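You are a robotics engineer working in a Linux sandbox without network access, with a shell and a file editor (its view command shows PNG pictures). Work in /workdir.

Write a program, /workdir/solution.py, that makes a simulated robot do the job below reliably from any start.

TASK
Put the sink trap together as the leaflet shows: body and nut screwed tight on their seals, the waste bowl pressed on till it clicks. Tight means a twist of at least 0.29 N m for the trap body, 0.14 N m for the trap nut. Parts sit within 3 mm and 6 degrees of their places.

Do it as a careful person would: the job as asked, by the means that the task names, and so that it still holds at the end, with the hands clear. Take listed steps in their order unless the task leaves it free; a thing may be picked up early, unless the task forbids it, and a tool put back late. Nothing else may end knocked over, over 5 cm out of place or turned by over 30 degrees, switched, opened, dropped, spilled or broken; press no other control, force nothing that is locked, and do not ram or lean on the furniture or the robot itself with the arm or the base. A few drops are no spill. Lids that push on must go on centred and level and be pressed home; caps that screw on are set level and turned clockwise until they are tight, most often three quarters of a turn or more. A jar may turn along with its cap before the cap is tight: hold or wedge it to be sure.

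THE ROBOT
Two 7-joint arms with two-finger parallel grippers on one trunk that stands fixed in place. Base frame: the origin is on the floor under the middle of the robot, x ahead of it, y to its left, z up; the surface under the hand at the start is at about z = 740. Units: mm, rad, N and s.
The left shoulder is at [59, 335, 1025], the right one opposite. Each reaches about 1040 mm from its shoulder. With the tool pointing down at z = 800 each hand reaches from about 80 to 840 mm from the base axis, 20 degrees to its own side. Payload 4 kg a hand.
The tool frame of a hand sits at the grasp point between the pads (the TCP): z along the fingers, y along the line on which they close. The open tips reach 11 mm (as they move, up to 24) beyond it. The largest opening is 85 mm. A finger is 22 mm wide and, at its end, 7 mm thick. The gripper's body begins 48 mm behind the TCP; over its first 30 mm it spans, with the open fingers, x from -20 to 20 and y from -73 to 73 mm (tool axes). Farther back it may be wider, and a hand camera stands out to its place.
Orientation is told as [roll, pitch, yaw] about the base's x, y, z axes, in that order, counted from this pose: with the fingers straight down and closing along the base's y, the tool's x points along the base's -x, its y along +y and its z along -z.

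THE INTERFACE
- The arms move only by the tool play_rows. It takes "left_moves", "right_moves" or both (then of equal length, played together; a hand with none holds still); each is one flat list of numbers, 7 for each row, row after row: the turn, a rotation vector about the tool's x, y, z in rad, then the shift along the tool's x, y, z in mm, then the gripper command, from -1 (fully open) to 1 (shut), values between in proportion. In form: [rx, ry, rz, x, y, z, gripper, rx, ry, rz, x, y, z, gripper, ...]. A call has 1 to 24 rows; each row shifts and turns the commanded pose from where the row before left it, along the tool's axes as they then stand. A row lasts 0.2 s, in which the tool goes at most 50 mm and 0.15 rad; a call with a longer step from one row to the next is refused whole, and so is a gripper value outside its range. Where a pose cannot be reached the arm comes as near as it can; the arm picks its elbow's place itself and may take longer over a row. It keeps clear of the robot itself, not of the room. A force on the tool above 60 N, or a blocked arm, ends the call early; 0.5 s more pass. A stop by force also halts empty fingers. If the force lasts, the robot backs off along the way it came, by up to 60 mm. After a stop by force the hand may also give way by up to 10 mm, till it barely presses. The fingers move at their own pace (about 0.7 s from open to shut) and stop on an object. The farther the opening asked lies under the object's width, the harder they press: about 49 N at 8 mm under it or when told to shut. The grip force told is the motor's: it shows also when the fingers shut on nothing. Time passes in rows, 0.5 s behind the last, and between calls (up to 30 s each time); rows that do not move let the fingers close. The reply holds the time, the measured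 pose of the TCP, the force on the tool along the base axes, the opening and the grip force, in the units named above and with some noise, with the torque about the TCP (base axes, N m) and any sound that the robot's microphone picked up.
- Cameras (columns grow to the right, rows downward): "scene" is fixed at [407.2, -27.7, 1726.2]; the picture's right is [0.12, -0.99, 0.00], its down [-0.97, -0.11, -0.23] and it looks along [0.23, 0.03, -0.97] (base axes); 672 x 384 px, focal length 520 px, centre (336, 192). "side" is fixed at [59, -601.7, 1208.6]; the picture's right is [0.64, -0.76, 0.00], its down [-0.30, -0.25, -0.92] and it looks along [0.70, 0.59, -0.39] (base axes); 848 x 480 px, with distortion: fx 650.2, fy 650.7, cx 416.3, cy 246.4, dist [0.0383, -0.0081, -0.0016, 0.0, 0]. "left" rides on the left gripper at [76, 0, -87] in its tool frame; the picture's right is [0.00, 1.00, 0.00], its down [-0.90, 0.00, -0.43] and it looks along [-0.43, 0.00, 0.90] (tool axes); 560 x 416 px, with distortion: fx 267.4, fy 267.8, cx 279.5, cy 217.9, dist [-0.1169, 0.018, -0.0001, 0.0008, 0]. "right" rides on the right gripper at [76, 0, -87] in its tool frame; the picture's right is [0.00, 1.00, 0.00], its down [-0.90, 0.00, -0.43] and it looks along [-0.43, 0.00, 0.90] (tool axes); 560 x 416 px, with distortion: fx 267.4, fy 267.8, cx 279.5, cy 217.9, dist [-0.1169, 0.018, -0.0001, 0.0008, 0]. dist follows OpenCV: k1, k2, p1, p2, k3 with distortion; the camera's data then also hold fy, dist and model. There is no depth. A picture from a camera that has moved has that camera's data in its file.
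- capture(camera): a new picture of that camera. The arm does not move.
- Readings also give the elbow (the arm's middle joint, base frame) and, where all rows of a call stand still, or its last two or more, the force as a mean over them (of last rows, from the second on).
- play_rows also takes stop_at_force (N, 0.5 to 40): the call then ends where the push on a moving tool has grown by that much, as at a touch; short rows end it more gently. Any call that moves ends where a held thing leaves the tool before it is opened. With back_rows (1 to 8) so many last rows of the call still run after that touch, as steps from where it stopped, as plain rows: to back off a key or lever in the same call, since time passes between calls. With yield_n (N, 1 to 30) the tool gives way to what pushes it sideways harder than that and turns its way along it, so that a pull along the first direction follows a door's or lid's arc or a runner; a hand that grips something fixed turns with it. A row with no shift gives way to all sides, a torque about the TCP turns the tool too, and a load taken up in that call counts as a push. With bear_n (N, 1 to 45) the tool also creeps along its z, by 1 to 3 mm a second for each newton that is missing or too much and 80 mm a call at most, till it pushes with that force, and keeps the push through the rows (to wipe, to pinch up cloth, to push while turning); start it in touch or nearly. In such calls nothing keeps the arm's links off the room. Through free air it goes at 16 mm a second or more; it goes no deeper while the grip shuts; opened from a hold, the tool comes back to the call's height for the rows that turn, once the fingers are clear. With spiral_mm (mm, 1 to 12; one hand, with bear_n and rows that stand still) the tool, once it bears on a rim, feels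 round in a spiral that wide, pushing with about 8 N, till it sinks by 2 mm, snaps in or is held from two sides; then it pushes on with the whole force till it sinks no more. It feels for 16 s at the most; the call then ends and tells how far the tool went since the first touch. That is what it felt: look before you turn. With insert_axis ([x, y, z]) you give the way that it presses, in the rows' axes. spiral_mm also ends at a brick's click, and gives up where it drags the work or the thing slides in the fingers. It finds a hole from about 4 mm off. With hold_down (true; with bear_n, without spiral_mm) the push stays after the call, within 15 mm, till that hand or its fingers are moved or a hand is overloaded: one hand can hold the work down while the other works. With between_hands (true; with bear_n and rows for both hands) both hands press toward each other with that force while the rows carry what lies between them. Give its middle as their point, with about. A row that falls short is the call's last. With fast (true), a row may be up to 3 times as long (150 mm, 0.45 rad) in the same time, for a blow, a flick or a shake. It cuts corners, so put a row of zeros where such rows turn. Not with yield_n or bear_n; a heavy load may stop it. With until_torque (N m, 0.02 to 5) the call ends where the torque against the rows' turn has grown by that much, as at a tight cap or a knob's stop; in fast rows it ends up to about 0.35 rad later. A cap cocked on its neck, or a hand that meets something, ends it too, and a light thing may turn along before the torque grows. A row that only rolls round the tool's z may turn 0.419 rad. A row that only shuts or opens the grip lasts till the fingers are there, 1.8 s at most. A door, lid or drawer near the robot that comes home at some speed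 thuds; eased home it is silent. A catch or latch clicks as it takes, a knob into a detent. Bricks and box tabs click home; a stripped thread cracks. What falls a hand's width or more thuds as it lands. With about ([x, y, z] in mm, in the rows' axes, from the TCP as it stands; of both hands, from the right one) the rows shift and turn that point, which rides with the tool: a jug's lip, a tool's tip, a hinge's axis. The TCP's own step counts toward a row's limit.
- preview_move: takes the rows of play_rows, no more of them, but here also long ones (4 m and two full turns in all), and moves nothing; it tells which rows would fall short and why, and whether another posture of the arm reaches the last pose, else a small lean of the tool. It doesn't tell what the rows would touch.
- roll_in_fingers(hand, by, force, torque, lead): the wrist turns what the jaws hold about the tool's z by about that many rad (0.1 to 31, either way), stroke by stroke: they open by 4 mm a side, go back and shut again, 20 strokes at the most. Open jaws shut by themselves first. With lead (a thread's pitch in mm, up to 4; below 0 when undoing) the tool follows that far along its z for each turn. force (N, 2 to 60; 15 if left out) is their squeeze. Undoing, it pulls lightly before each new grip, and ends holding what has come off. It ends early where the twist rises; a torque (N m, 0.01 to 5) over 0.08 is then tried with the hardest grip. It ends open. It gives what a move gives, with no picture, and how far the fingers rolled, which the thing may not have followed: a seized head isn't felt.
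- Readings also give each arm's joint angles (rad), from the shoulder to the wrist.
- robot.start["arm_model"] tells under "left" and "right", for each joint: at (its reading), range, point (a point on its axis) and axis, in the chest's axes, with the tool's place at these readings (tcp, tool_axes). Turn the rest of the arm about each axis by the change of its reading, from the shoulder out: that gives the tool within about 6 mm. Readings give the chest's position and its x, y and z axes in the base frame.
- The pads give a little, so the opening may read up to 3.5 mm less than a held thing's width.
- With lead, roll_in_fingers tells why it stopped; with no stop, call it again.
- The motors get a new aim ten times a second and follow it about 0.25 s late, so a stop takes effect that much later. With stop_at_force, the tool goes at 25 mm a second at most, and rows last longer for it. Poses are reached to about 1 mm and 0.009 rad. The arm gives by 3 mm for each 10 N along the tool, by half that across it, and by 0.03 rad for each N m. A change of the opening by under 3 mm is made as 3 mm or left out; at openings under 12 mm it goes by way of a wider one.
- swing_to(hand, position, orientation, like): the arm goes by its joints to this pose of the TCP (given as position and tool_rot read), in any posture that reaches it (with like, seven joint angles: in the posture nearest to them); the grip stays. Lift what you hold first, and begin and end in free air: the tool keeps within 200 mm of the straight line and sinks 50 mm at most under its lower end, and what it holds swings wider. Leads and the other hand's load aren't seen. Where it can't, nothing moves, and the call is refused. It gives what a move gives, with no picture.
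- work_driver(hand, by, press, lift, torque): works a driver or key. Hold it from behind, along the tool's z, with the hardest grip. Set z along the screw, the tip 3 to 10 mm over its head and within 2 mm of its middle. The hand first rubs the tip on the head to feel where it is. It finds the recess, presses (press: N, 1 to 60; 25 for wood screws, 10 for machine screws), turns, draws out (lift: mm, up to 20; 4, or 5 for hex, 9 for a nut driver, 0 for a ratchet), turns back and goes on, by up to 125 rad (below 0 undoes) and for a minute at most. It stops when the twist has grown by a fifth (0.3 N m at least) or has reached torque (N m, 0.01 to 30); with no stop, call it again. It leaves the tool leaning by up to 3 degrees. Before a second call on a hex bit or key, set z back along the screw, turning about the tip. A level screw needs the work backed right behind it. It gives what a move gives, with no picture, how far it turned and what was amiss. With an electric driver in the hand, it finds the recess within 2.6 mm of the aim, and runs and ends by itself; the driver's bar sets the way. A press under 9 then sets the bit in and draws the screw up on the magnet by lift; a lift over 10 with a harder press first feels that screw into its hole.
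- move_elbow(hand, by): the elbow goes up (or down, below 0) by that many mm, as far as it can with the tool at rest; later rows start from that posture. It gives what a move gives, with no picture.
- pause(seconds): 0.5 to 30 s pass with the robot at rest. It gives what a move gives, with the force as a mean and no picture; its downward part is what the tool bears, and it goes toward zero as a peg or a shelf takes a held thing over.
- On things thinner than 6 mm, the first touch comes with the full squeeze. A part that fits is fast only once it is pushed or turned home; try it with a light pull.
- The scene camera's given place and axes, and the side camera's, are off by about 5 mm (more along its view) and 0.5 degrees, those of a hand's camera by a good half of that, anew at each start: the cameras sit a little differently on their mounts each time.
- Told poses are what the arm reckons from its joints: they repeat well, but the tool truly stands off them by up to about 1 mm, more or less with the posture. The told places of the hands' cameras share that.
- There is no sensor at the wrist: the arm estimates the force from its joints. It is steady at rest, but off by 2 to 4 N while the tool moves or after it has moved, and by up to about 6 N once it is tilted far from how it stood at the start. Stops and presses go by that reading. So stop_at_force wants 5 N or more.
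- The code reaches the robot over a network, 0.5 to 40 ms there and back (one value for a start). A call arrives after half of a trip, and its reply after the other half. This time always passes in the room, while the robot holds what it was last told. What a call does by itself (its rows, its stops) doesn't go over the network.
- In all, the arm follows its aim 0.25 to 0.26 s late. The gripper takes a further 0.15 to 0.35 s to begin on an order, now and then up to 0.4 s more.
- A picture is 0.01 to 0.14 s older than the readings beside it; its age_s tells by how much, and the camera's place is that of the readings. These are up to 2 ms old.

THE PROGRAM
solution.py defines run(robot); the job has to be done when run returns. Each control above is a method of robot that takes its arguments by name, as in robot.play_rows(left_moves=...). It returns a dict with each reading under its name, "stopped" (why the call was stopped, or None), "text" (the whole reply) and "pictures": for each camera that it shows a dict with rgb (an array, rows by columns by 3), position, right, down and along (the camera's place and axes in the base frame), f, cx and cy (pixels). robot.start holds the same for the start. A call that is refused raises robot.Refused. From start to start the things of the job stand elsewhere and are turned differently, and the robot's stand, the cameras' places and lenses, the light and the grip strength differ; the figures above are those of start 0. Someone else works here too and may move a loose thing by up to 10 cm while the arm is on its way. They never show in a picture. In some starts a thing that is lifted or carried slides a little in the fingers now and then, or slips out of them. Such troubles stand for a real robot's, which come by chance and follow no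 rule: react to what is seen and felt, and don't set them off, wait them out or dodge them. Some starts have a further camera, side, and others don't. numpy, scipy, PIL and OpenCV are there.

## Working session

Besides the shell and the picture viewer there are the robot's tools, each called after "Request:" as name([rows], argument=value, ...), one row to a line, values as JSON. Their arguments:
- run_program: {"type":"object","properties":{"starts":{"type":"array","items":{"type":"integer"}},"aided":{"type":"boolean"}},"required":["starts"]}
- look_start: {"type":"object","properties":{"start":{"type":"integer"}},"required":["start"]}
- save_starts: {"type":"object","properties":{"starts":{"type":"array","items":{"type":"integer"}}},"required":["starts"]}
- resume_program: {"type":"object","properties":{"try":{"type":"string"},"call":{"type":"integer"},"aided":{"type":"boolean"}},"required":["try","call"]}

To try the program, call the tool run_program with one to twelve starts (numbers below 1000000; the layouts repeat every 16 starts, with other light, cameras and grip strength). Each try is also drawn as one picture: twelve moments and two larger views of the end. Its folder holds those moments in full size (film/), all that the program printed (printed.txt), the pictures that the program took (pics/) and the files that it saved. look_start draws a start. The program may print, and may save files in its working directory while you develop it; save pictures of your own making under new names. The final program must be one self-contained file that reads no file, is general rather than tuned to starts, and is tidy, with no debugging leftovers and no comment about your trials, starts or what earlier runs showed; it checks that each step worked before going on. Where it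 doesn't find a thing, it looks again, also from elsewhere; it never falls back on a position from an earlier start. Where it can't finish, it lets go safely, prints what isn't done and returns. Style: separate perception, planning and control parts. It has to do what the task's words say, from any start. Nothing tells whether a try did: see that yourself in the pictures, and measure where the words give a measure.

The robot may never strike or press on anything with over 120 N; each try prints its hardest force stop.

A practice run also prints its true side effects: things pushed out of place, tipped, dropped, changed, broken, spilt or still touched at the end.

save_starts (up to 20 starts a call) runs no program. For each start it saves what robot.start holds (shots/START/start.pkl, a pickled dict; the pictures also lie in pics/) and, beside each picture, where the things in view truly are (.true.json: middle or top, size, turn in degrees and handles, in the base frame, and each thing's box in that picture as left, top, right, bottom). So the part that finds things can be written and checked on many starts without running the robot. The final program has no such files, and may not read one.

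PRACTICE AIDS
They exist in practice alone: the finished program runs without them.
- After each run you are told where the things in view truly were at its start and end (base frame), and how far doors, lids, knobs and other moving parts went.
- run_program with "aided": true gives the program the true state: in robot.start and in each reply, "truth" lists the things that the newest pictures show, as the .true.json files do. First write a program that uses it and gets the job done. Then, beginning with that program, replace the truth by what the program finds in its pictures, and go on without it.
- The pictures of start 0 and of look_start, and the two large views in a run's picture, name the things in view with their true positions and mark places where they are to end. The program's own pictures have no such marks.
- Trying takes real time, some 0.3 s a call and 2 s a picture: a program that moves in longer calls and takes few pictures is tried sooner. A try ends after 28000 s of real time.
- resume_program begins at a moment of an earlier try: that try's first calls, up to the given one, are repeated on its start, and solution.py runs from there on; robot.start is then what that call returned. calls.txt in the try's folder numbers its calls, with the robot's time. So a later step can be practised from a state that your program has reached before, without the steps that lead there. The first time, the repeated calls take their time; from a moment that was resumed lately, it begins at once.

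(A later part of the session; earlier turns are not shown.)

```bash
cd /workdir && cat src/50_plan.py
```

```text
# ======================================================================================
# Planning: grasps and routes
# ======================================================================================

PARKING_SPOT = np.array([385.0, 140.0, TABLE])
TURNING_SPOT = np.array([375.0, 270.0, TABLE])
HOVER_HEIGHT = TABLE + 150.0
CARRY_HEIGHT = TRAY_RAILS + 10.0
PITCH_RANGE = (-0.7, 0.9)
STROKE = 4.2


class Grip(namedtuple("Grip", "width opening tips offset", defaults=[0.0])):
    """How a part is held.

    The jaws come in at the opening and shut to the width. The fingertips then stand at the height
    tips over the part's foot. A seal is taken by its wall, at an offset from its axis.
    """


GRIPS = {CUP: Grip(58.3, 84, 20.0), CUP_SEAL: Grip(5.8, 18, 0.8, offset=26.0), BODY: Grip(40.0, 58, 58.5),
         PIPE: Grip(32.0, 50, 68.0), PIPE_SEAL: Grip(7.2, 18, 1.2, offset=16.1), NUT: Grip(50.0, 68, 6.0),
         BOWL: Grip(57.6, 76, 25.0), STRAINER: Grip(58.9, 77, 9.0), STOPPER: Grip(14.0, 32, 16.0)}
EDGEWISE_GRIPS = {CUP_SEAL: Grip(58.0, 80, -8.0), PIPE_SEAL: Grip(39.5, 62, -8.0)}

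# How far off its neck's axis and how tilted a seal still goes on, and the fingertips' gap for pushing it down.
SealPush = namedtuple("SealPush", "play tilt gap")
SEAL_PUSHES = {CUP_SEAL: SealPush(4.0, 0.6, 51.0), PIPE_SEAL: SealPush(1.4, 0.26, 34.3)}
PIPE_RIM_GAP = 24.0


class Grasp:
    """A hand's way onto a placed part at an orientation R. It is square if it comes along the part's axis.

    It may be slid along the axis from the part's usual place. A seal that stands edgewise to the
    hand is taken across its whole width.
    """

    def __init__(self, placed, R, slide=0.0):
        self.placed, self.part, self.slide = placed, placed.part, slide
        sine, _, cosine = -placed.pose.axis @ R
        self.grip = (EDGEWISE_GRIPS if self.part in SEALS and cosine < 0.85 else GRIPS)[self.part]
        self.square, self.by_wall = cosine > 0.995, self.grip.offset > 0
        self.opening = self.grip.opening if self.square or self.by_wall else min(2 * self.part.radius + 22, OPEN)
        pads = placed.pose.to_world((self.grip.tips + slide + 11 * abs(sine) + 5 * cosine) * UP)
        if self.by_wall and not self.square:
            # The fingertips' lower corners have to be at the wall.
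            pads -= 7 * np.sign(sine) * unit(np.cross(placed.pose.axis, R[:, 1]))
        self.pose = Pose(pads + self.grip.offset * R[:, 1], R).advanced(5 - fingertip_reach(self.grip.width))
        lowest = placed.bottom + min(abs(self.grip.tips), 3.0)
        self.lifted = 0.0 if self.square else max(lowest - self.outline()[:, 2].min(), 0.0)
        self.pose = self.pose.raised(self.lifted)
        self.rise = max(fingertip_reach(self.opening) + 10 - self.pose.to_local(placed.skin)[:, 2].min(), 24.0)

    @property
    def approach(self):
        """The pose on the way in at which the fingertips are still clear of the part."""
        return self.pose.advanced(-self.rise)

    @property
    def gauged(self):
        """Whether its depth has to be truer than sight gives it: on a pipe seal that lies flat."""
        lies_flat = self.placed.pose.tilt < 0.1 and self.placed.bottom < TRAY_RAILS + 3
        return self.part is PIPE_SEAL and self.square and lies_flat

    def outline(self):
        """Points on the hand, both open and shut."""
        return np.concatenate([Gripper(self.pose, gap).skin for gap in (self.opening, self.grip.width)])

    def holds(self, gap):
        """Whether shut jaws this far apart have the part between them."""
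        return abs(gap - self.grip.width) < 2.8 if self.square else 1.5 < gap < self.opening - 6

    def load(self, tool):
        """The part in a tool's frame, as the pads centre and straighten it when they shut."""
        pose = self.placed.seen_from(tool).pose
        pads = pose.to_world(pose.to_local([0, 0, 15])[2] * UP)
        straight = rotvec_of(turn_between(pose.axis, unit(pose.axis * [1, 0, 1])))
        return Placed(self.part, pose.turned(straight, pads).shifted([0, -self.grip.offset - pads[1], 0]))

    def room(self, obstacles):
        """The least distance from the hand, on its way in, to the obstacles; zero if it cannot get in."""
        points = self.outline()
        upper = points[self.pose.to_local(points)[:, 2] < -5]
        if self.lifted > 13 or points[:, 2].min() < self.placed.bottom - 0.5 or upper[:, 2].min() < TRAY_RAILS + 1:
            return 0.0
        if not (self.square or self.by_wall) and clearance([Gripper(self.pose, self.opening)], [self.placed]) < 3:
            return 0.0
        way = (self.pose, self.approach, self.approach.raised(50), self.approach.raised(100))
        return clearance([Gripper(pose, self.opening) for pose in way], obstacles)


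def grasp_from_above(placed, yaw):
    return Grasp(placed, pointing_down(UP, yaw).R)


def grasp_off_rim(arm, seal, trap):
    """The grasp on the raised side of a seal that is caught on the trap's rim, with the fingertips over the rim."""
    raised = heading_of(trap.pose.p - seal.middle - 30 * seal.pose.axis)
    middle = seal.middle - (1 - seal.pose.axis[2]) * GRIPS[seal.part].offset * level(raised)
    yaw = np.clip(arm.sign * arm.yaw_of(pointing_down(UP, raised - np.pi / 2)), -0.4, 5.2)
    return grasp_from_above(Placed(seal.part, upright(*middle[:2], TABLE + trap.part.height + 0.3)), arm.sign * yaw)


def yaw_along(arm, heading):
    """The handiest yaw at which the jaws close along a heading."""
    return arm.sign * ((arm.sign * (heading - np.pi / 2) + 0.5) % np.pi - 0.5)


def clearance(bodies, obstacles):
    """The least distance from hands and parts to a list of other hands and parts."""
    centre = np.mean([body.pose.p for body in bodies], axis=0)
    points = np.concatenate([np.zeros((0, 3))] + [thing.skin for thing in obstacles])
    points = points[np.linalg.norm((points - centre)[:, :2], axis=1) < 260]
    return min(body.clearance(points) for body in bodies)


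def lifted_clear(pose, gap, obstacles, margin):
    """A hand's pose, raised as far as it takes to keep a margin from the obstacles."""
    while clearance([Gripper(pose, gap)], obstacles) < margin and pose.p[2] < TABLE + 300:
        pose = pose.raised(10.0)
    return pose


def square_grasps(arm, placed, failed=()):
    """The grasps along the axis of a part that stands about upright.

    The pipe seal has to reach round the pipe before the finger inside it meets the rim, yet escapes
    from jaws that shut above its middle. A seal is taken a little lower for each grasp on it that has failed.
    """
    if placed.pose.tilt > 0.64:
        return []
    lean, slide = turn_between(UP, placed.pose.axis), 0.0
    if placed.part in SEALS and placed.pose.tilt < 0.1:
        misses = sum(grasp.part is placed.part for grasp in failed)
        slide = max(0.4 * (placed.part is PIPE_SEAL) - 0.5 * misses, -0.6)
    return [Grasp(placed, lean @ pointing_down(UP, arm.sign * yaw).R, slide) for yaw in np.arange(-0.4, 5.3, 0.2)]


def slanting_grasps(placed):
    """The other grasps from above whose jaws close about level and across a part's axis."""
    part, axis, turns = placed.part, placed.pose.axis, []
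    if placed.pose.tilt > 2.5:
        turns += [turn_between(UP, -axis) @ pointing_down(UP, k * np.pi / 8).R for k in range(16)]
    for lean in (0.0, 0.16, 0.3, 0.5, 0.69, 0.89):
        for k in range(16 if lean else 1):
            z = np.sin(lean) * level(heading_of(axis) + k * np.pi / 8) - np.cos(lean) * UP
            y = np.cross(z, axis)
            if np.linalg.norm(y) > 0.15 and abs(unit(y)[2]) < 0.35:
                turns += [np.column_stack([np.cross(side, z), side, z]) for side in (unit(y), -unit(y))]
    slides = [slide for slide in (0, 4, -18, -36, -54) if slide == 0 or 4 < GRIPS[part].tips + 11 + slide < part.height]
    return [Grasp(placed, R, slide) for R in turns for slide in slides]


def setting_down(load):
    """The tool's pitch at which a held part is set down, and the part's tilt then.

    It is stood upright if the wrist pitches that far, else laid on its side, else left upside down.
    """
    lean = np.arctan2(load.pose.axis[0], -load.pose.axis[2])
    for tilt, slack in ((0.0, STEADY_TILT[load.part]), (SIDE_TILT[load.part], 0.3), (np.pi, np.pi)):
        pitch = float(np.clip(lean - np.sign(lean) * tilt, *PITCH_RANGE))
        if abs(abs(lean - pitch) - tilt) <= slack:
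            return pitch, abs(lean - pitch)


def plan_grasps(arm, grasps, obstacles, failed=()):
    """Those of the grasps that are in reach and leave room round the hand, best first.

    Best are square grasps, then those from which the part can be set down most upright. A leaning seal
    is best taken on its high side, clear of what it leans on. Ways that have failed at this place come last.
    """
    ranked = []
    for grasp in grasps:
        yaw = arm.sign * arm.yaw_of(grasp.pose)
        in_reach = all(arm.reaches(pose) for pose in (grasp.pose, grasp.approach, grasp.pose.raised(20)))
        room = grasp.room(obstacles) if in_reach and -0.5 < yaw < 5.3 else 0.0
        if room > 1.5:
            merit = min(room, 12.0) - 1.5 * abs(yaw) - 5 * (np.pi - grasp.pose.tilt)
            merit -= 0.3 * grasp.lifted + 0.1 * abs(grasp.slide)
            merit += 20 if grasp.square else -20 * setting_down(grasp.load(grasp.pose))[1]
            merit += 15 * ramp(grasp.outline()[:, 2].min(), TRAY_RAILS - 4, TRAY_RAILS) * (grasp.part in SEALS)
            merit -= sum(30 * ramp(angle_between(grasp.pose.R, other.pose.R), 1.5, 0.0) for other in failed
                         if np.linalg.norm(other.placed.middle - grasp.placed.middle) < 15)
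            ranked.append((merit, grasp))
    return [grasp for _, grasp in sorted(ranked, key=lambda pair: -pair[0])]


def plan_room_for(placed):
    """Where the trap is slid to, away from a part that lies against it."""
    spots = [WORK_SPOT + 85 * level(heading) for heading in np.radians([90, 135, 180, 225, 270])]
    return max(spots, key=lambda spot: np.linalg.norm(spot - placed.middle))


def plan_set_down(arm, things):
    """The tool pose that sets the held part on a free spot of the table, as upright as may be."""
    if arm.grasp.square:
        spot, tool = PARKING_SPOT, tool_for(arm.load, UP, pointing_down(UP))
    else:
        spot, tool = TURNING_SPOT, pointing_down(UP, arm.sign * np.pi / 2, setting_down(arm.load)[0])
    spots = [(spot + [0, step, 0]) * [1, arm.sign, 1] for step in (0, 70, 140)]
    spot = max(spots, key=lambda spot: min([100] + [np.linalg.norm((it.middle - spot)[:2]) for it in things]))
    held = arm.load.carried_by(tool)
    return tool.shifted(held.resting_on(spot).pose.p - held.pose.p)


def plan_route(arm, goal, lowest, obstacles, margin=10.0):
    """Poses that lead to a goal, no higher than the things on the way make necessary.

    The way is a staircase over the straight line, starting at the height lowest; it ends with
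    a step down where the goal lies lower.
    """
    start = arm.aim
    yaw, rest = arm.turning(start, goal)
    count = 2 + int(np.linalg.norm((goal.p - start.p)[:2]) / 15 + (abs(yaw) + np.linalg.norm(rest)) / 0.3)

    def room(pose):
        return clearance([Gripper(pose, arm.gap)] + ([arm.load.carried_by(pose)] if arm.load else []), obstacles)

    def on_line(share, z):
        return arm.between(start, goal, share).at_height(z)

    height, margin = max(lowest, start.p[2]), min(margin, room(goal) - 1)
    height += next((rise for rise in range(0, 90, 5) if room(on_line(0, height + rise)) >= margin), 0)
    margin = min(margin, room(on_line(0, height)))
    shares, corners = np.linspace(0, 1, count), [on_line(0, height)]
    for before, share in zip(shares, shares[1:]):
        if room(on_line(share, height)) >= margin:
            continue
        if goal.p[2] > height and np.linalg.norm((on_line(share, 0).p - goal.p)[:2]) < 130:
            needed = goal.p[2]
        else:
            needed = height
        ahead = shares[(shares >= share) & (shares <= share + 6 / count)]
        while min(room(on_line(s, needed)) for s in ahead) < margin and needed < TABLE + 330:
            needed += 15.0
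        corners += [on_line(before, height), on_line(before, needed)]
        height = needed
    corners += [on_line(1, height), goal]
    previous = [start, *corners]
    return [b for a, b in zip(previous, corners)
            if np.linalg.norm(a.p - b.p) > 1.0 or angle_between(a.R, b.R) > 0.02] or [goal]


def tool_for(load, foot, tool):
    """The tool pose, near a given one, that brings a held part's foot to a point with the part upright."""
    R = turn_between(tool.R @ load.pose.axis, UP) @ tool.R
    return Pose(foot - R @ load.pose.p, R)


def plan_over_trap(arm, trap, height):
    """The tool pose that holds the load upright at a height over the trap, with the fingers clear of its top."""
    top = trap.pose.raised(trap.part.height).p
    goal = tool_for(arm.load, top + height * UP, pointing_down(top))
    return goal.raised(max(top[2] + 2.0 - Gripper(goal, arm.gap).skin[:, 2].min(), 0.0))


def home_pose(arm, yaw=0.0):
    return pointing_down([460, 250 * arm.sign, 1000], yaw)


def aside_pose(arm):
    """Where a hand waits while the other one works in the middle or on its side."""
    return pointing_down([430, 400 * arm.sign, 1000])


def far_watch_pose(arm):
    return pointing_sideways([420, 240 * arm.sign, 980], -arm.sign * np.pi / 2, 0.3)


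def watch_pose(arm, trap):
    """Where a hand stands to see the trap from its own side."""
    height = max(90.0, trap.part.height - 50)
    return pointing_sideways(trap.pose.p + [0, 115 * arm.sign, height], -arm.sign * np.pi / 2, 0.15)


def cup_vice_pose(arm, trap):
    return pointing_sideways(trap.pose.p + 24.5 * UP, -arm.sign * np.pi / 2, np.radians(27)).advanced(-5)


def level_vice_pose(arm, trap, height):
    return pointing_sideways(trap.pose.p + height * UP, -arm.sign * np.pi / 2, 0.05).advanced(-8)
```

```bash
cd /workdir && cat src/55_skills.py
```

```text
# ======================================================================================
# Skills: moving about, handling loose parts, working on the trap
# ======================================================================================

DOWN_POSTURE = (-0.3, 0.5, -0.8, 1.55, 0.37, 1.25, 2.55)
SIDE_POSTURE = (-0.85, 1.05, -0.7, 2.05, -0.82, 0.9, 2.6)
TRAY_LOOKOUTS = ((600, 200, 1000), (480, 130, 1000), (560, 330, 980), (660, 110, 970))
FRONT_LOOKOUTS = ((560, 480, 1000), (350, 400, 1000), (350, 150, 1000))
CLOSE_LOOKS = ((-20, 70, 0), (-20, -70, 0), (0, 0, 0))
PUSHES = (12, 20, 28, 36, 45)


class Hands:
    """Both arms at the bench: how they move about, and how they find, take and put down loose parts."""

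    def __init__(self, robot):
        self.rig, self.bench = Rig(robot), Bench()
        self.left, self.right = self.rig.arms
        self.failed_grasps = []

    def obstacles(self, arm, without=None):
        return self.bench.things(without) + [self.rig.other(arm).gripper]

    def travel(self, arm, goal):
        """Take a downward hand to a pose: empty well above the parts, loaded low over the table."""
        if arm.load:
            lowest = CARRY_HEIGHT + max(pose.p[2] - arm.load.carried_by(pose).bottom for pose in (arm.pose, goal))
            speed, margin = 35.0, 10.0
        else:
            lowest, speed, margin = min(HOVER_HEIGHT, goal.p[2]), 45.0, 20.0
        arm.move(*plan_route(arm, arm.within_reach(goal), lowest, self.obstacles(arm), margin), speed=speed)

    def go_home(self, arm):
        """Bring an empty hand to its resting pose, pointing down in a known posture."""
        if arm.points_down:
            self.travel(arm, home_pose(arm, arm.yaw_of(arm.aim)))
        else:
            arm.move(far_watch_pose(arm))
        arm.swing(home_pose(arm), DOWN_POSTURE)

    def go_watch(self, arm):
        """Bring an empty hand to where its camera sees the trap from the side."""
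        if arm.points_down:
            self.travel(arm, home_pose(arm, arm.yaw_of(arm.aim)))
            arm.swing(far_watch_pose(arm), SIDE_POSTURE)
        arm.open_to(OPEN)
        goal = watch_pose(arm, self.bench.trap)
        if np.linalg.norm(goal.p - arm.aim.p) > 8:
            arm.move(goal)

    def point_down(self, arm):
        if not arm.points_down:
            self.go_home(arm)

    def take_sides(self, arm):
        """Make one hand the worker, pointing down, and the other the watcher."""
        self.point_down(arm)
        self.go_watch(self.rig.other(arm))

    def hand_for(self, worker, place):
        """The hand that is to work at a place, with the other one out of its way."""
        inward = -place[1] * worker.sign
        at_hand = inward < 0 or inward < 160 and worker.reaches(pointing_down(place).at_height(TABLE + 80))
        arm = worker if at_hand else self.rig.other(worker)
        other = self.rig.other(arm)
        if place[1] * arm.sign < 40 or other.points_down and other.pose.p[1] * other.sign < 200:
            self.point_down(other)
            if np.linalg.norm(aside_pose(other).p - other.aim.p) > 20:
                self.travel(other, aside_pose(other))
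        self.point_down(arm)
        return arm

    def look_down_on(self, arm, place):
        goal = arm.within_reach(pointing_down(place).at_height(HOVER_HEIGHT), spare=20.0)
        self.travel(arm, lifted_clear(goal, arm.gap, self.obstacles(arm), 15.0))
        return arm.look()

    def close_views(self, arm, place):
        arm.open_to(OPEN)
        return [self.look_down_on(arm, place + offset) for offset in CLOSE_LOOKS]

    def overview(self, lookouts):
        """Pictures of the table from both hands, each on its own side."""
        views = []
        for x, y, z in lookouts:
            for arm in self.rig.arms:
                self.travel(arm, pointing_down([x, y * arm.sign, z]))
                views.append(arm.look(slack=1.0))
        return views

    def likely_places(self, part):
        """Where to look for a part: where it was last, then wherever on the table there is something like it."""
        if part in self.bench.mislaid:
            yield self.bench.mislaid[part]
        for arm in self.rig.arms:
            self.go_home(arm)
            arm.open_to(OPEN)
        views = self.overview(TRAY_LOOKOUTS + FRONT_LOOKOUTS)
        yield from (sighting.placed.middle for sighting in self.bench.candidates(views, part, TABLE_BOUNDS)[:3])

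    def find(self, worker, part):
        """Bring a hand over a loose part and measure how it lies. Returns that hand."""
        bench = self.bench
        if part in bench.loose:
            arm = self.hand_for(worker, bench.loose[part].middle)
            if bench.locate(self.look_down_on(arm, bench.loose[part].middle), part, reach=20):
                return arm
            bench.mislay(part)
        for place in self.likely_places(part):
            for _ in range(3):
                arm = self.hand_for(worker, place)
                if not bench.identify(self.close_views(arm, place), part, place):
                    break
                looked_at, place = place, bench.loose[part].middle
                if np.linalg.norm((place - looked_at)[:2]) < 40:
                    return arm
                bench.mislay(part)
        if bench.fitted:
            bench.note(bench.seat_of(part))
        raise Trouble(f"the {part.name} was not found")

    def pick(self, worker, part):
        """Take a part squarely. One that is askew, cramped or beyond the worker's reach is first set down anew."""
        bench = self.bench
        for _ in range(7):
            arm = self.find(worker, part)
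            placed = bench.loose[part]
            grasps = square_grasps(arm, placed, self.failed_grasps) + slanting_grasps(placed)
            grasps = plan_grasps(arm, grasps, self.obstacles(arm, part), self.failed_grasps)
            cramped = bench.fitted and bench.off_axis(placed) < 100 and not (grasps and grasps[0].square)
            if cramped and not bench.trap_astray:
                self.slide_trap(arm, plan_room_for(placed))
                bench.mislay(part)
                continue
            grasp = self.come_near(arm, part, grasps)
            self.take(arm, self.aimed_anew(arm, grasp), CARRY_HEIGHT)
            if arm is worker and grasp.square and not bench.trap_astray:
                return
            self.put_down(arm, plan_set_down(arm, bench.things()))
            if bench.trap_astray:
                self.slide_trap(arm, WORK_SPOT)
        raise Trouble(f"the {part.name} could not be stood up")

    def come_near(self, arm, part, grasps):
        """Choose the first grasp that the arm gets to, and come down to just short of it."""
        for grasp in grasps[:24]:
            over = grasp.approach.at_height(max(arm.aim.p[2], grasp.approach.p[2]))
            if arm.can_pass(arm.within_reach(over), grasp.approach, grasp.pose):
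                break
        else:
            self.bench.mislay(part)
            raise Trouble(f"there is no way to take the {part.name}")
        self.failed_grasps.append(grasp)
        arm.open_to(grasp.opening)
        self.travel(arm, over)
        if arm.feel(grasp.approach, force=10.0):
            self.bench.mislay(part)
            raise Trouble(f"something stands in the way to the {part.name}")
        return grasp

    def aimed_anew(self, arm, grasp):
        """A grasp on a loose part, corrected by a last look from close by."""
        part = grasp.part
        still_there = self.bench.locate(arm.look(), part, reach=8)
        grasp = Grasp(self.bench.loose[part], grasp.pose.R, grasp.slide)
        self.bench.mislay(part)
        if not still_there:
            raise Trouble(f"the {part.name} is no longer where it was")
        return grasp

    def take(self, arm, grasp, height):
        """Come down round a part, grip it and lift it until its lowest point is at about a height."""
        self.reach_round(arm, grasp)
        self.close_on(arm)
        arm.load = grasp.load(arm.pose)
        self.bench.mislay(grasp.part)
        arm.move(arm.aim.raised(max(12.0, height - grasp.placed.bottom)), speed=10.0)
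        self.check_load(arm)
        self.failed_grasps.pop()

    def reach_round(self, arm, grasp):
        """Lower the open fingers on either side of a part."""
        arm.grasp = grasp
        arm.open_to(grasp.opening)
        arm.settle(grasp.approach, tolerance=0.8)
        if arm.feel(grasp.pose) and grasp.pose.to_local(arm.pose.p)[2] < -2:
            raise Trouble(f"the fingers met something on their way round the {grasp.part.name}")
        if grasp.part not in SEALS:
            arm.settle(grasp.pose, tolerance=0.7)
        elif grasp.gauged:
            self.gauge_depth(arm, grasp)

    def gauge_depth(self, arm, grasp):
        """Set the fingertips at their height beside a flat seal, counted from a touch on what it lies on."""
        goal, tips = grasp.pose, grasp.grip.tips + grasp.slide
        if arm.feel(goal.raised(-tips - 6), force=6.0, speed=1.5) and abs(arm.pose.p[2] + tips - goal.p[2]) < 1.8:
            goal = goal.at_height(arm.pose.p[2] + tips)
        for attempt in range(5):
            arm.move(goal.raised(4), speed=10.0)
            arm.feel(goal.raised(-0.1 * attempt), speed=2.0)
            if -0.3 - 0.15 * attempt < arm.pose.p[2] - goal.p[2] < 0.3:
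                return

    def close_on(self, arm):
        """Shut the jaws on the part between them."""
        if not arm.grasp.holds(arm.grip(SHUT)):
            raise Trouble(f"the jaws did not shut on the {arm.grasp.part.name} as they should")

    def check_load(self, arm):
        if not arm.grasp.holds(arm.gap):
            raise Lost(f"the {arm.load.part.name} is not in the fingers")

    def let_go(self, arm, rise=0.0):
        """Open the fingers and draw back until they are clear of the part, and by at least rise."""
        if arm.load:
            self.bench.note(arm.held)
            arm.load = None
        arm.grip(arm.grasp.opening)
        arm.back_off(max(rise, arm.grasp.rise))

    def put_down(self, arm, goal):
        """Set the held part on the table, which it meets with the tool at about a given pose."""
        part, square = arm.load.part, arm.grasp.square
        self.travel(arm, goal.raised(22))
        self.check_load(arm)
        arm.feel(goal.raised(-3 if square else -10), speed=2.0)
        self.let_go(arm)
        if square:
            self.bench.note(stood_up(self.bench.loose[part]))
        else:
            self.bench.mislay(part)

    def follow_trap(self, sighting):
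        if sighting.score < FOLLOWED:
            raise Displaced("the trap is not where it was")
        self.bench.note_trap(sighting.placed.pose)

    def slide_trap(self, worker, spot):
        """Take the trap by its topmost firm part and slide it over the table to a spot."""
        bench = self.bench
        part = next(part for part in reversed(bench.fitted) if part not in (*SEALS, STRAINER, STOPPER))
        arm = self.hand_for(worker, bench.base.p)
        arm.open_to(OPEN)
        view, loose = self.look_down_on(arm, bench.base.p), list(bench.loose.values())
        self.follow_trap(find_near([view], bench.trap, loose, reach=12.0, lift=0.4, turned=False))
        grasps = plan_grasps(arm, square_grasps(arm, bench.seat_of(part)), loose, self.failed_grasps)
        self.reach_round(arm, self.come_near(arm, part, grasps))
        self.close_on(arm)
        self.failed_grasps.pop()
        arm.move(arm.aim.shifted(spot - bench.base.p), speed=8.0)
        bench.note_trap(Pose(arm.pose.p, bench.base.R))
        self.let_go(arm, bench.top + 34 - arm.pose.p[2])


class Fitter(Hands):
    """Work on the trap: one hand sets on, pushes or turns a part, while the other watches or holds."""

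    def __init__(self, robot):
        super().__init__(robot)
        self.vice = None
        self.misfit = False

    def side_views(self, arm):
        """Pictures from a working hand and from the hand that watches it."""
        return [arm.look(), self.rig.other(arm).look(slack=1.0)]

    def come_over_trap(self, arm, height, yaw):
        self.take_sides(arm)
        self.travel(arm, pointing_down(self.bench.base.p, yaw).at_height(height))

    def sight_trap(self, arm):
        self.follow_trap(find_near(self.side_views(arm), self.bench.trap, reach=12.0, lift=0.4, turned=False))

    def sight_rider(self, arm, part, askew=False):
        """See how a part sits on the trap. Returns its middle's height over its seat, or None."""
        trap, rider = find_trap_and_rider(self.side_views(arm), self.bench.trap, part, askew)
        self.follow_trap(trap)
        if rider.score < FOLLOWED:
            return None
        self.bench.note(rider.placed)
        return rider.placed.middle[2] - part.middle[2] - trap.placed.pose.p[2] - SEAT[part]

    def height_over_seat(self, arm, part):
        above = self.sight_rider(arm, part)
        if above is None:
            raise Trouble(f"the {part.name} does not sit on the trap as it should")
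        return above

    def on_rim(self, seal):
        return self.bench.loose[seal].top > self.bench.top + 1.5

    def caught(self, seal):
        """Whether a seal lies so far askew on the trap's rim that a push would jam it."""
        placed, limits = self.bench.loose[seal], SEAL_PUSHES[seal]
        return self.on_rim(seal) and (self.bench.off_axis(placed) > limits.play or placed.pose.tilt > limits.tilt)

    def may_stay(self, arm, part, height):
        """Look for a part on the trap. Returns whether it sits there well enough to go on from."""
        bench = self.bench
        self.come_over_trap(arm, max(bench.top, bench.loose[part].top) + 45, 0.0)
        above = self.sight_rider(arm, part, askew=True)
        if above is None:
            bench.mislay(part)
            return False
        if above < 6 and part in (BODY, NUT) or part is BOWL and self.rig.heard_click():
            return True
        if part in SEALS:
            return not (self.caught(part) or self.misfit and self.on_rim(part))
        off, tilt = bench.off_axis(bench.loose[part]), bench.loose[part].pose.tilt
        if part is STOPPER:
            return not self.misfit and off < 4
        return not self.misfit and off < 2 and tilt < 0.06 and above < height - SEAT[part] + 2.5

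    def lift_off(self, arm, part):
        """Take a part that sits wrongly off the trap again. One that may hang askew is set down on the table.

        The pipe seal clings to the loose pipe, so the other hand holds that meanwhile.
        """
        bench, placed = self.bench, self.bench.loose[part]
        if part in SEALS:
            grasps = [grasp_off_rim(arm, placed, bench.trap)]
        else:
            grasps = square_grasps(arm, placed) + slanting_grasps(placed)
            grasps = plan_grasps(arm, grasps, self.obstacles(arm, part), self.failed_grasps)
        grasp = self.come_near(arm, part, grasps)
        if part is PIPE_SEAL:
            holder = self.rig.other(arm)
            self.close_vice(holder, level_vice_pose(holder, bench.trap, 129.0), GRIPS[PIPE].width)
        self.take(arm, grasp, bench.top + (45 if part in SEALS else 12))
        if self.vice:
            self.open_vice()
        views, lifted = self.side_views(arm), bench.trap.shifted(arm.pose.p - grasp.pose.p)
        if measure(views, lifted, [arm.held]).score > max(FOLLOWED, measure(views, bench.trap, [arm.held]).score):
            arm.feel(grasp.pose.raised(-1.0))
            self.let_go(arm)
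            raise Displaced(f"the trap came up with the {part.name}")
        if part in SEALS or not grasp.square:
            self.put_down(arm, plan_set_down(arm, bench.things()))

    def set_on_trap(self, arm, part, height, force=8.0):
        """Fetch a part and set it on the trap with its foot at a height, unless it sits there already."""
        bench = self.bench
        if bench.on_trap(part) and self.may_stay(arm, part, height):
            return
        if bench.on_trap(part):
            self.lift_off(arm, part)
        elif part in bench.loose:
            self.take_sides(arm)
        if not arm.load:
            self.pick(arm, part)
        self.line_up(arm, *((2.0, 0.4) if part is PIPE_SEAL else (4.0, 0.65)))
        self.lower_onto(arm, height, force)
        self.let_go(arm, max(bench.top, arm.held.top) + 36 - arm.pose.p[2])

    def sight_load(self, arm):
        """See how the held part hangs over the trap. Returns how far its foot is off the trap's axis."""
        self.check_load(arm)
        trap, held = find_trap_and_load(self.side_views(arm), self.bench.trap, arm.held, arm.pose)
        self.follow_trap(trap)
        if held.score < FOLLOWED:
            raise Trouble(f"the {arm.load.part.name} does not sit in the fingers as it should")
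        arm.load = held.placed.seen_from(arm.pose)
        return np.linalg.norm((held.placed.pose.p - self.bench.base.p)[:2])

    def line_up(self, arm, height, tolerance):
        """Bring the held part onto the trap's axis, at a height over its top."""
        self.travel(arm, plan_over_trap(arm, self.bench.trap, 14.0))
        self.go_watch(self.rig.other(arm))
        self.sight_load(arm)
        for attempt in range(6):
            arm.settle(plan_over_trap(arm, self.bench.trap, height), tolerance=0.6 * tolerance + 0.1)
            if self.sight_load(arm) < tolerance + 0.06 * attempt:
                return

    def lower_onto(self, arm, height, force):
        """Lower the held part along the trap's axis until its foot is at a height over the table."""
        start, goal = arm.aim, arm.aim.raised(TABLE + height - arm.held.pose.p[2])
        inside = goal.p[2] + min(6.0, 0.75 * (self.bench.trap.part.height - height))
        if arm.load.part in SEALS:
            arm.feel(goal, force=5.0, speed=1.5)
            return
        if arm.feel(goal.raised(-2.0), speed=2.0):
            arm.bear(force)
        if arm.pose.p[2] > inside:
            arm.bear(force + 4, rows=10, spiral_mm=3)
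        if arm.pose.p[2] > inside:
            arm.back_off(start.p[2] - arm.pose.p[2] + 5)
            raise Trouble(f"the {arm.load.part.name} does not go into its place")

    def confirm(self, arm, part):
        if not -4 < self.height_over_seat(arm, part) < 2 or self.bench.loose[part].pose.tilt > 0.07:
            raise Misfit(f"the {part.name} is not in its place")
        self.bench.add(part)

    def push_down(self, arm, gap, yaw, start, end, forces, done):
        """Push with the fingers a gap apart round the trap's axis, their tips going from one height toward another.

        The push grows through the forces until done() holds. Returns whether it came to that.
        """
        arm.grip(gap)
        arm.roll_to(yaw)
        arm.settle(pointing_down(self.bench.base.p, yaw).at_height(start + fingertip_reach(gap)), tolerance=0.45)
        arm.feel(arm.aim.raised(end - start), force=8.0, speed=2.0)
        for force in forces:
            arm.bear(force, rows=10)
            if done():
                return True
        return False

    def seat_seal(self, arm, seal):
        """Push a seal down its neck with the fingertips until it lies level on its seat.

        The tight pipe seal is first pressed flush with the rim, which keeps it from tipping.
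        """
        bench, gap, end, home = self.bench, SEAL_PUSHES[seal].gap, TABLE + SEAT[seal] + seal.height, False
        for attempt in range(6):
            above, placed = self.height_over_seat(arm, seal), bench.loose[seal]
            if home and above < 2.5 and placed.pose.tilt < 0.12:
                bench.add(seal)
                return
            if self.caught(seal) or attempt > 1 and self.on_rim(seal):
                break
            yaw = yaw_along(arm, heading_of(placed.pose.axis) if placed.pose.tilt > 0.05 else attempt * np.pi / 2)
            start = max(placed.top, bench.top) + 4
            if seal is PIPE_SEAL and self.on_rim(seal):
                self.push_down(arm, PIPE_RIM_GAP, yaw, start, bench.top - 1, PUSHES[:3],
                               lambda: arm.fingertips < bench.top + 0.7)
            else:
                home = self.push_down(arm, gap, yaw, start, end - 0.5, PUSHES[attempt // 2:],
                                      lambda: arm.fingertips < end + 1)
            arm.back_off(6)
            arm.grip(gap + 12)
            arm.move(arm.aim.at_height(bench.top + 40))
        raise Misfit(f"the {seal.name} does not go down to its seat")

    def take_neck(self, arm, above=0.0):
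        """Grip the body's neck from above, at the hand's present yaw."""
        self.reach_round(arm, grasp_from_above(self.bench.seat_of(BODY, above), arm.yaw_of(arm.aim)))
        self.close_on(arm)

    def turn_by_neck(self, arm, angle, push, above=0.0):
        """One clockwise stroke on the body's neck.

        A push keeps the cup from turning along; without one, the whole trap turns and is slid
        back to the work spot.
        """
        self.take_neck(arm, above)
        if push:
            arm.bear(push, rows=int(np.ceil(angle / 0.25)), roll=angle)
        else:
            arm.move(Pose([*WORK_SPOT[:2], arm.aim.p[2]], turn(-angle * UP) @ arm.aim.R), speed=5.0)
        self.bench.note_trap(Pose(arm.pose.p, turn(-angle * UP) @ self.bench.base.R))
        self.let_go(arm)

    def point_spout(self, arm, heading, push=0.0):
        """Turn the trap clockwise on the table until its spout has about this heading."""
        self.come_over_trap(arm, self.bench.top + 34, arm.yaw_of(arm.aim) if arm.points_down else 0.0)
        for _ in range(4):
            angle = (heading_of(self.bench.base.R[:, 0]) - heading + 0.35) % (2 * np.pi) - 0.35
            if angle < 0.35:
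                return
            arm.roll_to(min(angle, STROKE) + 0.3)
            self.sight_trap(arm)
            self.turn_by_neck(arm, min(angle, STROKE), push)
        raise Trouble("the trap does not turn")

    def close_vice(self, arm, goal, width):
        """Take hold of the trap from the side."""
        self.vice = arm
        arm.move(goal.advanced(-70))
        if arm.feel(goal, force=9.0) and np.linalg.norm(arm.pose.p - goal.p) > 3:
            raise Trouble("the holding hand does not get round the trap")
        arm.settle(goal, tolerance=0.6)
        if abs(arm.grip(SHUT) - width) > 3:
            raise Trouble("the holding hand did not shut on the trap")

    def open_vice(self):
        arm, self.vice = self.vice, None
        arm.grip(OPEN)
        arm.back_off(70)
        self.go_watch(arm)

    def tighten(self, arm, wanted, reach):
        """Twist what the hand grips against the holding hand. Returns the greatest twist measured."""
        def twist():
            return (arm.twist() - self.vice.twist()) / 2

        rest = [Pose()] * 3
        arm.play(rest)
        idle, start, peak, stalled = twist(), arm.yaw_of(arm.pose), 0.0, 0
        while peak < wanted and stalled < 8 and start - arm.yaw_of(arm.pose) < reach:
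            arm.play([Pose(R=turn((0.01 if peak > 0.15 else 0.022) * UP))] + rest)
            now = twist() - idle
            stalled = stalled + 1 if 0.25 < peak and now < peak + 0.02 else 0
            peak = max(peak, now)
        return peak
```

```bash
cd /workdir && cat src/60_job.py src/40_control.py
```

```text
# ======================================================================================
# The job
# ======================================================================================

BODY_TWIST = 0.29
NUT_TWIST = 0.14
ATTEMPTS = 8


class Job(Fitter):
    """The leaflet's steps, each with its checks. Any step can be begun again after a trouble."""

    def get_ready(self):
        """Both hands look over the table, from more places if need be, until all parts are found."""
        for arm in self.rig.arms:
            arm.open_to(OPEN)
            self.go_home(arm)
        views = []
        for lookout in TRAY_LOOKOUTS:
            views += self.overview([lookout])
            self.bench.take_stock(views)
            if len(self.bench.loose) == len(PARTS):
                break

    def set_out_cup(self):
        """The cup is stood in the open, where both hands get at it and check their cameras against it."""
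        bench = self.bench
        side = bench.loose[CUP].middle[1] if CUP in bench.loose else 1.0
        for arm in sorted(self.rig.arms, key=lambda arm: -arm.sign * side):
            self.find(arm, CUP)
            if bench.off_axis(bench.loose[CUP]) > 20 or bench.loose[CUP].pose.tilt > 0.02:
                self.pick(arm, CUP)
                self.put_down(arm, tool_for(arm.load, WORK_SPOT, pointing_down(WORK_SPOT)))
                self.find(arm, CUP)
            if arm.mounting is None:
                self.calibrate_camera(arm, bench.loose[CUP])
        bench.note_trap(bench.loose[CUP].pose)
        bench.add(CUP)

    def calibrate_camera(self, arm, cup):
        if self.bench.off_axis(cup) > 20 or cup.pose.tilt > 0.02:
            raise Trouble("the cup does not stand on the work spot")
        arm.open_to(OPEN)
        views = []
        for ahead in (70, 0):
            arm.move(pointing_down(cup.pose.p + [ahead, 0, 92]))
            views.append(arm.look())
        for yaw in (1.5, 3.0):
            arm.spin_to(arm.sign * yaw)
            views.append(arm.look())
        arm.spin_to(0.0)
        mounting, score = calibrate(views, cup)
        if score < FOUND:
            raise Trouble("the cup did not show clearly from all sides")
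        arm.mounting = mounting

    def fit_cup_seal(self):
        """The red seal goes over the cup's neck, down to its shoulder."""
        self.set_on_trap(self.left, CUP_SEAL, CUP.height - 1)
        self.seat_seal(self.left, CUP_SEAL)

    def fit_body(self):
        """The body is set on the cup's thread and screwed down until it sinks no more."""
        arm, bench, last = self.left, self.bench, np.inf
        self.set_on_trap(arm, BODY, SEAT[BODY] + 9)
        for _ in range(12):
            arm.roll_to(STROKE + 0.3)
            above = self.height_over_seat(arm, BODY)
            if above < 2.0 and last - above < 0.7:
                bench.note_trap(Pose(bench.base.p, bench.loose[BODY].pose.R))
                bench.add(BODY)
                return
            last = above
            self.turn_by_neck(arm, STROKE, push=15.0, above=above)
        raise Misfit("the trap body does not screw down")

    def tighten_body(self):
        """The body is twisted tight while the other hand holds the cup, with the spout out of its way."""
        arm, bench, yaw = self.left, self.bench, 1.5 * np.pi + 0.2
        self.point_spout(arm, np.radians(115), push=15.0)
        arm.roll_to(yaw)
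        self.sight_trap(arm)
        self.take_neck(arm)
        self.close_vice(self.right, cup_vice_pose(self.right, bench.trap), GRIPS[CUP].width)
        twist = self.tighten(arm, BODY_TWIST + 0.23, reach=0.7)
        bench.note_trap(bench.base.turned((arm.yaw_of(arm.pose) - yaw) * UP))
        arm.grip(arm.grasp.opening)
        self.open_vice()
        arm.back_off(arm.grasp.rise)
        if twist < BODY_TWIST + 0.1:
            raise Trouble("the trap body is not tight yet")
        print(f"The trap body is tight: {twist:.2f} N m.")

    def turn_spout_away(self):
        """The spout is turned away from the left hand, which is to hold the body later."""
        self.point_spout(self.left, np.radians(-90))
        self.left.roll_to(0.0)
        self.sight_trap(self.left)
        self.go_home(self.left)

    def fit_pipe(self):
        """The dip pipe slides into the body, black band up."""
        self.set_on_trap(self.left, PIPE, SEAT[PIPE])
        self.confirm(self.left, PIPE)

    def fit_pipe_seal(self):
        """The blue seal is pushed down the pipe onto the body's neck."""
        self.set_on_trap(self.left, PIPE_SEAL, SEAT[PIPE] + PIPE.height - 4)
        self.seat_seal(self.left, PIPE_SEAL)

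    def fit_nut(self):
        """The nut goes over the pipe and is screwed tight on the blue seal while the body is held."""
        arm, bench = self.right, self.bench
        self.set_on_trap(arm, NUT, SEAT[NUT] + 8.5)
        above = self.height_over_seat(arm, NUT)
        self.close_vice(self.left, level_vice_pose(self.left, bench.trap, 77.0), 52.0)
        self.reach_round(arm, grasp_from_above(bench.seat_of(NUT, above), arm.yaw_of(arm.aim)))
        for _ in range(4):
            if arm.screw(by=9.0, lead=3.0, torque=0.2):
                break
        arm.roll_to(max(arm.yaw_of(arm.aim), -4.4), per_row=0.15)
        self.close_on(arm)
        twist = self.tighten(arm, NUT_TWIST + 0.2, reach=0.7)
        self.let_go(arm, bench.top + 34 - arm.pose.p[2])
        self.open_vice()
        arm.roll_to(0.0)
        if twist < NUT_TWIST + 0.12:
            raise Trouble("the trap nut is not tight yet")
        self.confirm(arm, NUT)
        print(f"The trap nut is tight: {twist:.2f} N m.")

    def fit_bowl(self):
        """The waste bowl is set on the pipe and pressed until it clicks.

        Its rim is taken deep between the fingers, where their links bear on it and cannot slip off.
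        """
        arm, rig, top = self.right, self.rig, TABLE + SEAT[BOWL] + BOWL.height
        if not self.bench.on_trap(BOWL):
            self.go_home(arm)
            rig.sounds.clear()
        self.set_on_trap(arm, BOWL, SEAT[BOWL] + 1)
        if not rig.heard_click():
            self.height_over_seat(arm, BOWL)
            if not self.push_down(arm, GRIPS[BOWL].width + 4, 0.0, top + 6, top - 58, PUSHES[1:], rig.heard_click):
                arm.play([Pose([0, 0, 0.5])] * 5)
            arm.back_off(3)
            arm.grip(OPEN)
            arm.move(arm.aim.at_height(top + 36), speed=15.0)
        if not rig.heard_click():
            raise Misfit("the waste bowl did not click")
        self.confirm(arm, BOWL)

    def fit_strainer(self):
        """The strainer is laid into the bowl."""
        self.set_on_trap(self.right, STRAINER, SEAT[STRAINER], force=10.0)
        self.confirm(self.right, STRAINER)

    def fit_stopper(self):
        """The stopper is set into the strainer and pressed home; the fingertips feel its height."""
        arm, top = self.right, TABLE + SEAT[STOPPER] + STOPPER.height
        self.set_on_trap(arm, STOPPER, SEAT[STOPPER], force=20.0)
        self.height_over_seat(arm, STOPPER)
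        home = self.push_down(arm, SHUT, 0.0, top + 12, top - 2, PUSHES[1:3], lambda: abs(arm.fingertips - top) < 1.8)
        arm.back_off(30)
        if not home:
            raise Misfit("the waste stopper does not go home")
        self.bench.add(STOPPER)

    def stand_clear(self):
        for arm in self.rig.arms:
            self.go_home(arm)

    def steps(self):
        return [self.get_ready, self.set_out_cup, self.fit_cup_seal, self.fit_body, self.tighten_body,
                self.turn_spout_away, self.fit_pipe, self.fit_pipe_seal, self.fit_nut, self.fit_bowl,
                self.fit_strainer, self.fit_stopper, self.stand_clear]

    def release(self, arm, lost):
        """Free a downward hand. A part that it carries is set on the table; one that is in the trap stays."""
        bench = self.bench
        if not arm.load:
            if arm.reading("grip_force") > 5:
                arm.grip(arm.gap + 18)
            return
        held = arm.held
        if lost or bench.over_trap(held) and held.bottom < bench.top + 1:
            arm.load = None
            bench.note(held)
            arm.grip(arm.grasp.opening)
        else:
            try:
                arm.move(arm.aim.raised(10))
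                self.put_down(arm, plan_set_down(arm, bench.things()))
            except Trouble:
                # The part has met something or is gone; pressing on would do no good.
                self.let_go(arm)
        if not bench.on_trap(held.part):
            bench.mislay(held.part)

    def recover(self, trouble):
        """Let go of everything safely and bring the hands to where a step can begin again."""
        bench = self.bench
        for arm in self.rig.arms:
            arm.aim = arm.pose
        self.misfit = isinstance(trouble, Misfit)
        trap_known = not isinstance(trouble, Displaced) or bench.locate_trap(self.side_views(self.left))
        downward = [arm for arm in self.rig.arms if arm.points_down]
        for arm in downward:
            self.release(arm, isinstance(trouble, Lost))
        if self.vice:
            self.open_vice()
        for arm in downward:
            nearby = [it.top + 45 for it in bench.things() if np.linalg.norm((it.middle - arm.pose.p)[:2]) < 100]
            arm.back_off(8)
            arm.move(arm.aim.at_height(max([arm.aim.p[2], HOVER_HEIGHT, *nearby])), speed=25.0)
        if not trap_known:
            trap_known = bench.locate_trap(self.close_views(self.hand_for(self.left, bench.base.p), bench.base.p))
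        if trap_known and bench.trap_astray and not any(map(bench.on_trap, PARTS)):
            self.slide_trap(self.left, WORK_SPOT)

    def carry_out(self, step, trouble=None):
        """Do a step, beginning again after each trouble. Returns the last trouble if it did not get done."""
        self.misfit = False
        for _ in range(ATTEMPTS):
            try:
                if trouble:
                    self.recover(trouble)
                step()
                return None
            except Trouble as new_trouble:
                trouble = new_trouble
                print(f"{name_of(step)}: {trouble}")
        return trouble


def name_of(step):
    return step.__name__.replace("_", " ")


def run(robot):
    job = Job(robot)
    steps = job.steps()
    for index, step in enumerate(steps):
        trouble = job.carry_out(step)
        if trouble:
            job.carry_out(job.stand_clear, trouble)
            print("Not done: " + ", ".join(map(name_of, steps[index:])))
            return
    print("The trap is put together.")


# ======================================================================================
# Control
# ======================================================================================

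OPEN = 85.0
SHUT = 0.0
MAX_ROWS = 24
ROW_TURN = 0.14
GIVE = 0.3
WRIST = 340.0
WRIST_RANGE = (300.0, 742.0)


class Trouble(Exception):
    """A step went otherwise than planned; it has to be taken up again from what is then seen."""


class Lost(Trouble):
    """The part that a hand was holding is no longer in its fingers."""


class Misfit(Trouble):
    """A part sits wrongly on the trap, so that it has to be taken off and set on anew."""


class Displaced(Trouble):
    """The trap does not stand where it stood."""


class Rig:
    """The robot's interface, with its latest readings and the sounds that it has heard."""

    def __init__(self, robot):
        self.robot, self.readings, self.sounds = robot, robot.start, []
        self.left, self.right = Arm(self, "left"), Arm(self, "right")
        self.arms = (self.left, self.right)

    def call(self, control, **arguments):
        try:
            reply = getattr(self.robot, control)(**arguments)
        except self.robot.Refused as refusal:
            raise Trouble(f"{control} was refused: {refusal}") from None
        if "left_position" in reply:
            self.readings = reply
        self.sounds += re.findall(r"heard: (.*)", reply.get("text", ""))
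        return reply

    def heard_click(self):
        return any("snap" in sound or "click" in sound for sound in self.sounds)

    def other(self, arm):
        return self.right if arm is self.left else self.left


class Arm:
    """One arm, its gripper and its camera."""

    def __init__(self, rig, side):
        self.rig, self.side = rig, side
        self.sign = 1.0 if side == "left" else -1.0
        self.shoulder = np.array([59.0, 335.0 * self.sign, 1025.0])
        self.aim = self.pose
        self.opening = min(self.gap, OPEN) if self.reading("grip_force") < 5 else SHUT
        self.mounting = None
        self.load = self.grasp = None

    def reading(self, name):
        return np.array(self.rig.readings[f"{self.side}_{name}"], float)

    @property
    def pose(self):
        R = Rotation.from_euler("xyz", self.reading("tool_rot")).as_matrix()
        return Pose(self.reading("position"), R @ FINGERS_DOWN)

    @property
    def gap(self):
        return float(self.reading("finger_gap"))

    @property
    def gripper(self):
        return Gripper(self.pose, min(self.gap, OPEN))

    @property
    def fingertips(self):
        """The height of the fingertips."""
        return self.pose.advanced(fingertip_reach(min(self.gap, OPEN))).p[2]

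    @property
    def held(self):
        return self.load.carried_by(self.pose)

    @property
    def points_down(self):
        return self.pose.axis[2] < -0.6

    def yaw_of(self, pose):
        """A downward pose's yaw, counted within the range that this wrist can roll through."""
        middle = 2.35 * self.sign
        return middle + wrap(heading_of(pose.R[:, 1]) - np.pi / 2 - middle)

    def reaches(self, pose):
        return WRIST_RANGE[0] < np.linalg.norm(pose.advanced(-WRIST).p - self.shoulder) < WRIST_RANGE[1]

    def within_reach(self, pose, spare=0.0):
        """A pose, drawn level toward the shoulder until it is in reach with something to spare."""
        wrist = pose.advanced(-WRIST).p - self.shoulder
        excess = np.linalg.norm(wrist[:2]) + spare - np.sqrt(WRIST_RANGE[1] ** 2 - wrist[2] ** 2)
        return pose.shifted(-max(excess, 0.0) * level(heading_of(wrist)))

    def can_pass(self, *goals):
        """Whether the arm, from its present posture, would get through these poses."""
        poses = [self.aim]
        for goal in goals:
            poses += [self.between(poses[-1], goal, 0.5), goal]
        steps = [a.inverse() @ b for a, b in zip(poses, poses[1:])]
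        return "fall short" not in self.rig.call("preview_move", **self._rows(steps))["text"]

    def look(self, slack=0.1):
        picture = self.rig.call("capture", camera=self.side)["pictures"][self.side]
        hands = [arm.gripper for arm in self.rig.arms]
        if self.mounting is None:
            return View(picture, hands)
        return View(picture, hands, slack).remounted(self.mounting)

    def _rows(self, steps):
        command = 1 - 2 * self.opening / OPEN
        return {f"{self.side}_moves": [float(v) for step in steps for v in (*rotvec_of(step.R), *step.p, command)]}

    def play(self, steps, **options):
        """Play steps, each a pose in the frame of the one before. Returns why it stopped, if it did."""
        reply = self.rig.call("play_rows", **self._rows(steps), **options)
        for step in steps:
            self.aim = self.aim @ step
        self._trim_aim(fully=bool(reply["stopped"]) or "bear_n" in options)
        if "left the tool" in (reply["stopped"] or "") and self.load:
            raise Lost(f"the {self.load.part.name} slipped out of the fingers")
        if "out of reach" in reply["text"]:
            self.aim = self.pose
            raise Trouble(f"the {self.side} hand does not reach where it should")
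        return reply["stopped"]

    def _trim_aim(self, fully):
        """Draw the reckoned aim toward the measured pose, which takes out steady errors."""
        error = self.pose.inverse() @ self.aim
        kept = 0.0 if fully else 0.6 if np.linalg.norm(error.p) < 2 else 0.1
        self.aim = self.pose @ Pose(kept * error.p, turn(kept * rotvec_of(error.R)))

    def turning(self, start, goal):
        """The turn from one pose to another: a yaw within the wrist's range, and the rest in tool axes."""
        downward = max(start.axis[2], goal.axis[2]) < -0.6
        yaw = self.yaw_of(goal) - self.yaw_of(start) if downward else 0.0
        return yaw, rotvec_of(start.R.T @ turn(-yaw * UP) @ goal.R)

    def between(self, start, goal, share):
        """The pose at a share of the straight way from one pose to another."""
        yaw, rest = self.turning(start, goal)
        return Pose(start.p + share * (goal.p - start.p), turn(share * yaw * UP) @ start.R @ turn(share * rest))

    def line(self, start, goal, speed, eased=True):
        """Steps along a straight line, at up to speed mm a row."""
        yaw, rest = self.turning(start, goal)
        length = np.linalg.norm(goal.p - start.p)
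        count = max(length / speed, (abs(yaw) + np.linalg.norm(rest)) / ROW_TURN)
        count = max(1, int(np.ceil(max(np.pi / 2 * count, np.sqrt(length / speed) * 3) if eased else count)))
        shares = np.linspace(0, 1, count + 1)
        if eased:
            shares = (1 - np.cos(np.pi * shares)) / 2
        poses = [self.between(start, goal, share) for share in shares]
        return [a.inverse() @ b for a, b in zip(poses, poses[1:])]

    def move(self, *goals, speed=45.0):
        """Go through free air by way of these poses, as far as they are in reach."""
        goals = [self.within_reach(goal) for goal in goals]
        steps = [step for a, b in zip((self.aim, *goals), goals) for step in self.line(a, b, speed)]
        for batch in np.array_split(np.arange(len(steps)), np.ceil(len(steps) / MAX_ROWS)):
            stopped = self.play([steps[i] for i in batch])
            if stopped:
                raise Trouble(f"the {self.side} arm was stopped: {stopped}")

    def settle(self, goal, tolerance=0.4, speed=20.0):
        """Go to a pose and correct what is left across the tool's axis."""
        for attempt in range(7):
            self.move(goal.advanced(-0.9 * (attempt % 2)), speed=speed)
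            if np.linalg.norm(goal.to_local(self.pose.p)[:2]) < tolerance:
                break

    def feel(self, goal, force=7.0, speed=5.0):
        """Go slowly toward a pose. Returns whether something was touched on the way."""
        speed = max(speed, np.linalg.norm(goal.p - self.aim.p) / (MAX_ROWS - 0.1))
        return bool(self.play(self.line(self.aim, goal, speed, eased=False), stop_at_force=force))

    def bear(self, force, rows=8, roll=0.0, **options):
        """Push along the tool with this force, rolling clockwise meanwhile."""
        self.play([Pose(R=turn(roll / rows * UP))] * rows, bear_n=force, **options)

    def back_off(self, distance):
        """Draw straight back along the tool, which also ends a push."""
        goal = self.within_reach(self.aim.advanced(-distance))
        for _ in range(5):
            push = -self.reading("wrist_force") @ self.pose.axis
            self.play(self.line(self.aim, goal.advanced(-GIVE * push if push > 8 else 0.0), speed=20.0))
            self.aim = self.pose
            if goal.to_local(self.aim.p)[2] < 2.5:
                return
        raise Trouble(f"the {self.side} hand does not come free")

    def roll(self, angle, per_row=0.35, **options):
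        """Roll clockwise about the tool's axis."""
        count = max(1, int(np.ceil(abs(angle) / per_row)))
        return self.play([Pose(R=turn(angle / count * UP))] * count, **options)

    def roll_to(self, yaw, per_row=0.35):
        if abs(self.yaw_of(self.aim) - yaw) > 0.02:
            self.roll(self.yaw_of(self.aim) - yaw, per_row)

    def spin_to(self, yaw):
        """Roll by the last joint alone, so that the rest of the arm keeps its posture."""
        posture = self.reading("joint angles")
        posture[6] -= self.sign * (yaw - self.yaw_of(self.pose))
        self.swing(pointing_down(self.aim.p, yaw), posture)

    def grip(self, opening):
        """Drive the jaws to an opening and return the opening reached."""
        self.opening = float(np.clip(opening, SHUT, OPEN))
        self.play([Pose()])
        return self.gap

    def open_to(self, opening):
        if abs(self.gap - opening) > 2.5:
            self.grip(opening)

    def screw(self, by, lead, torque):
        """Turn what lies between the jaws, stroke by stroke. Returns whether the twist rose."""
        reply = self.rig.call("roll_in_fingers", hand=self.side, by=by, force=20, lead=lead, torque=torque)
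        self.aim, self.opening = self.pose, min(self.gap, OPEN)
        return bool(reply["stopped"])

    def twist(self):
        """The torque on the hand about the upright, at rest."""
        return float(self.reading("wrist_torque")[2])

    def swing(self, goal, posture):
        """Go by the joints to a pose, in the posture nearest to the given one."""
        orientation = Rotation.from_matrix(goal.R @ FINGERS_DOWN).as_euler("xyz")
        self.rig.call("swing_to", hand=self.side, position=goal.p.tolist(), orientation=orientation.tolist(),
                      like=list(posture))
        self.aim = self.pose
        if np.linalg.norm(self.aim.p - goal.p) > 15:
            raise Trouble(f"the {self.side} arm did not get to its place")
```

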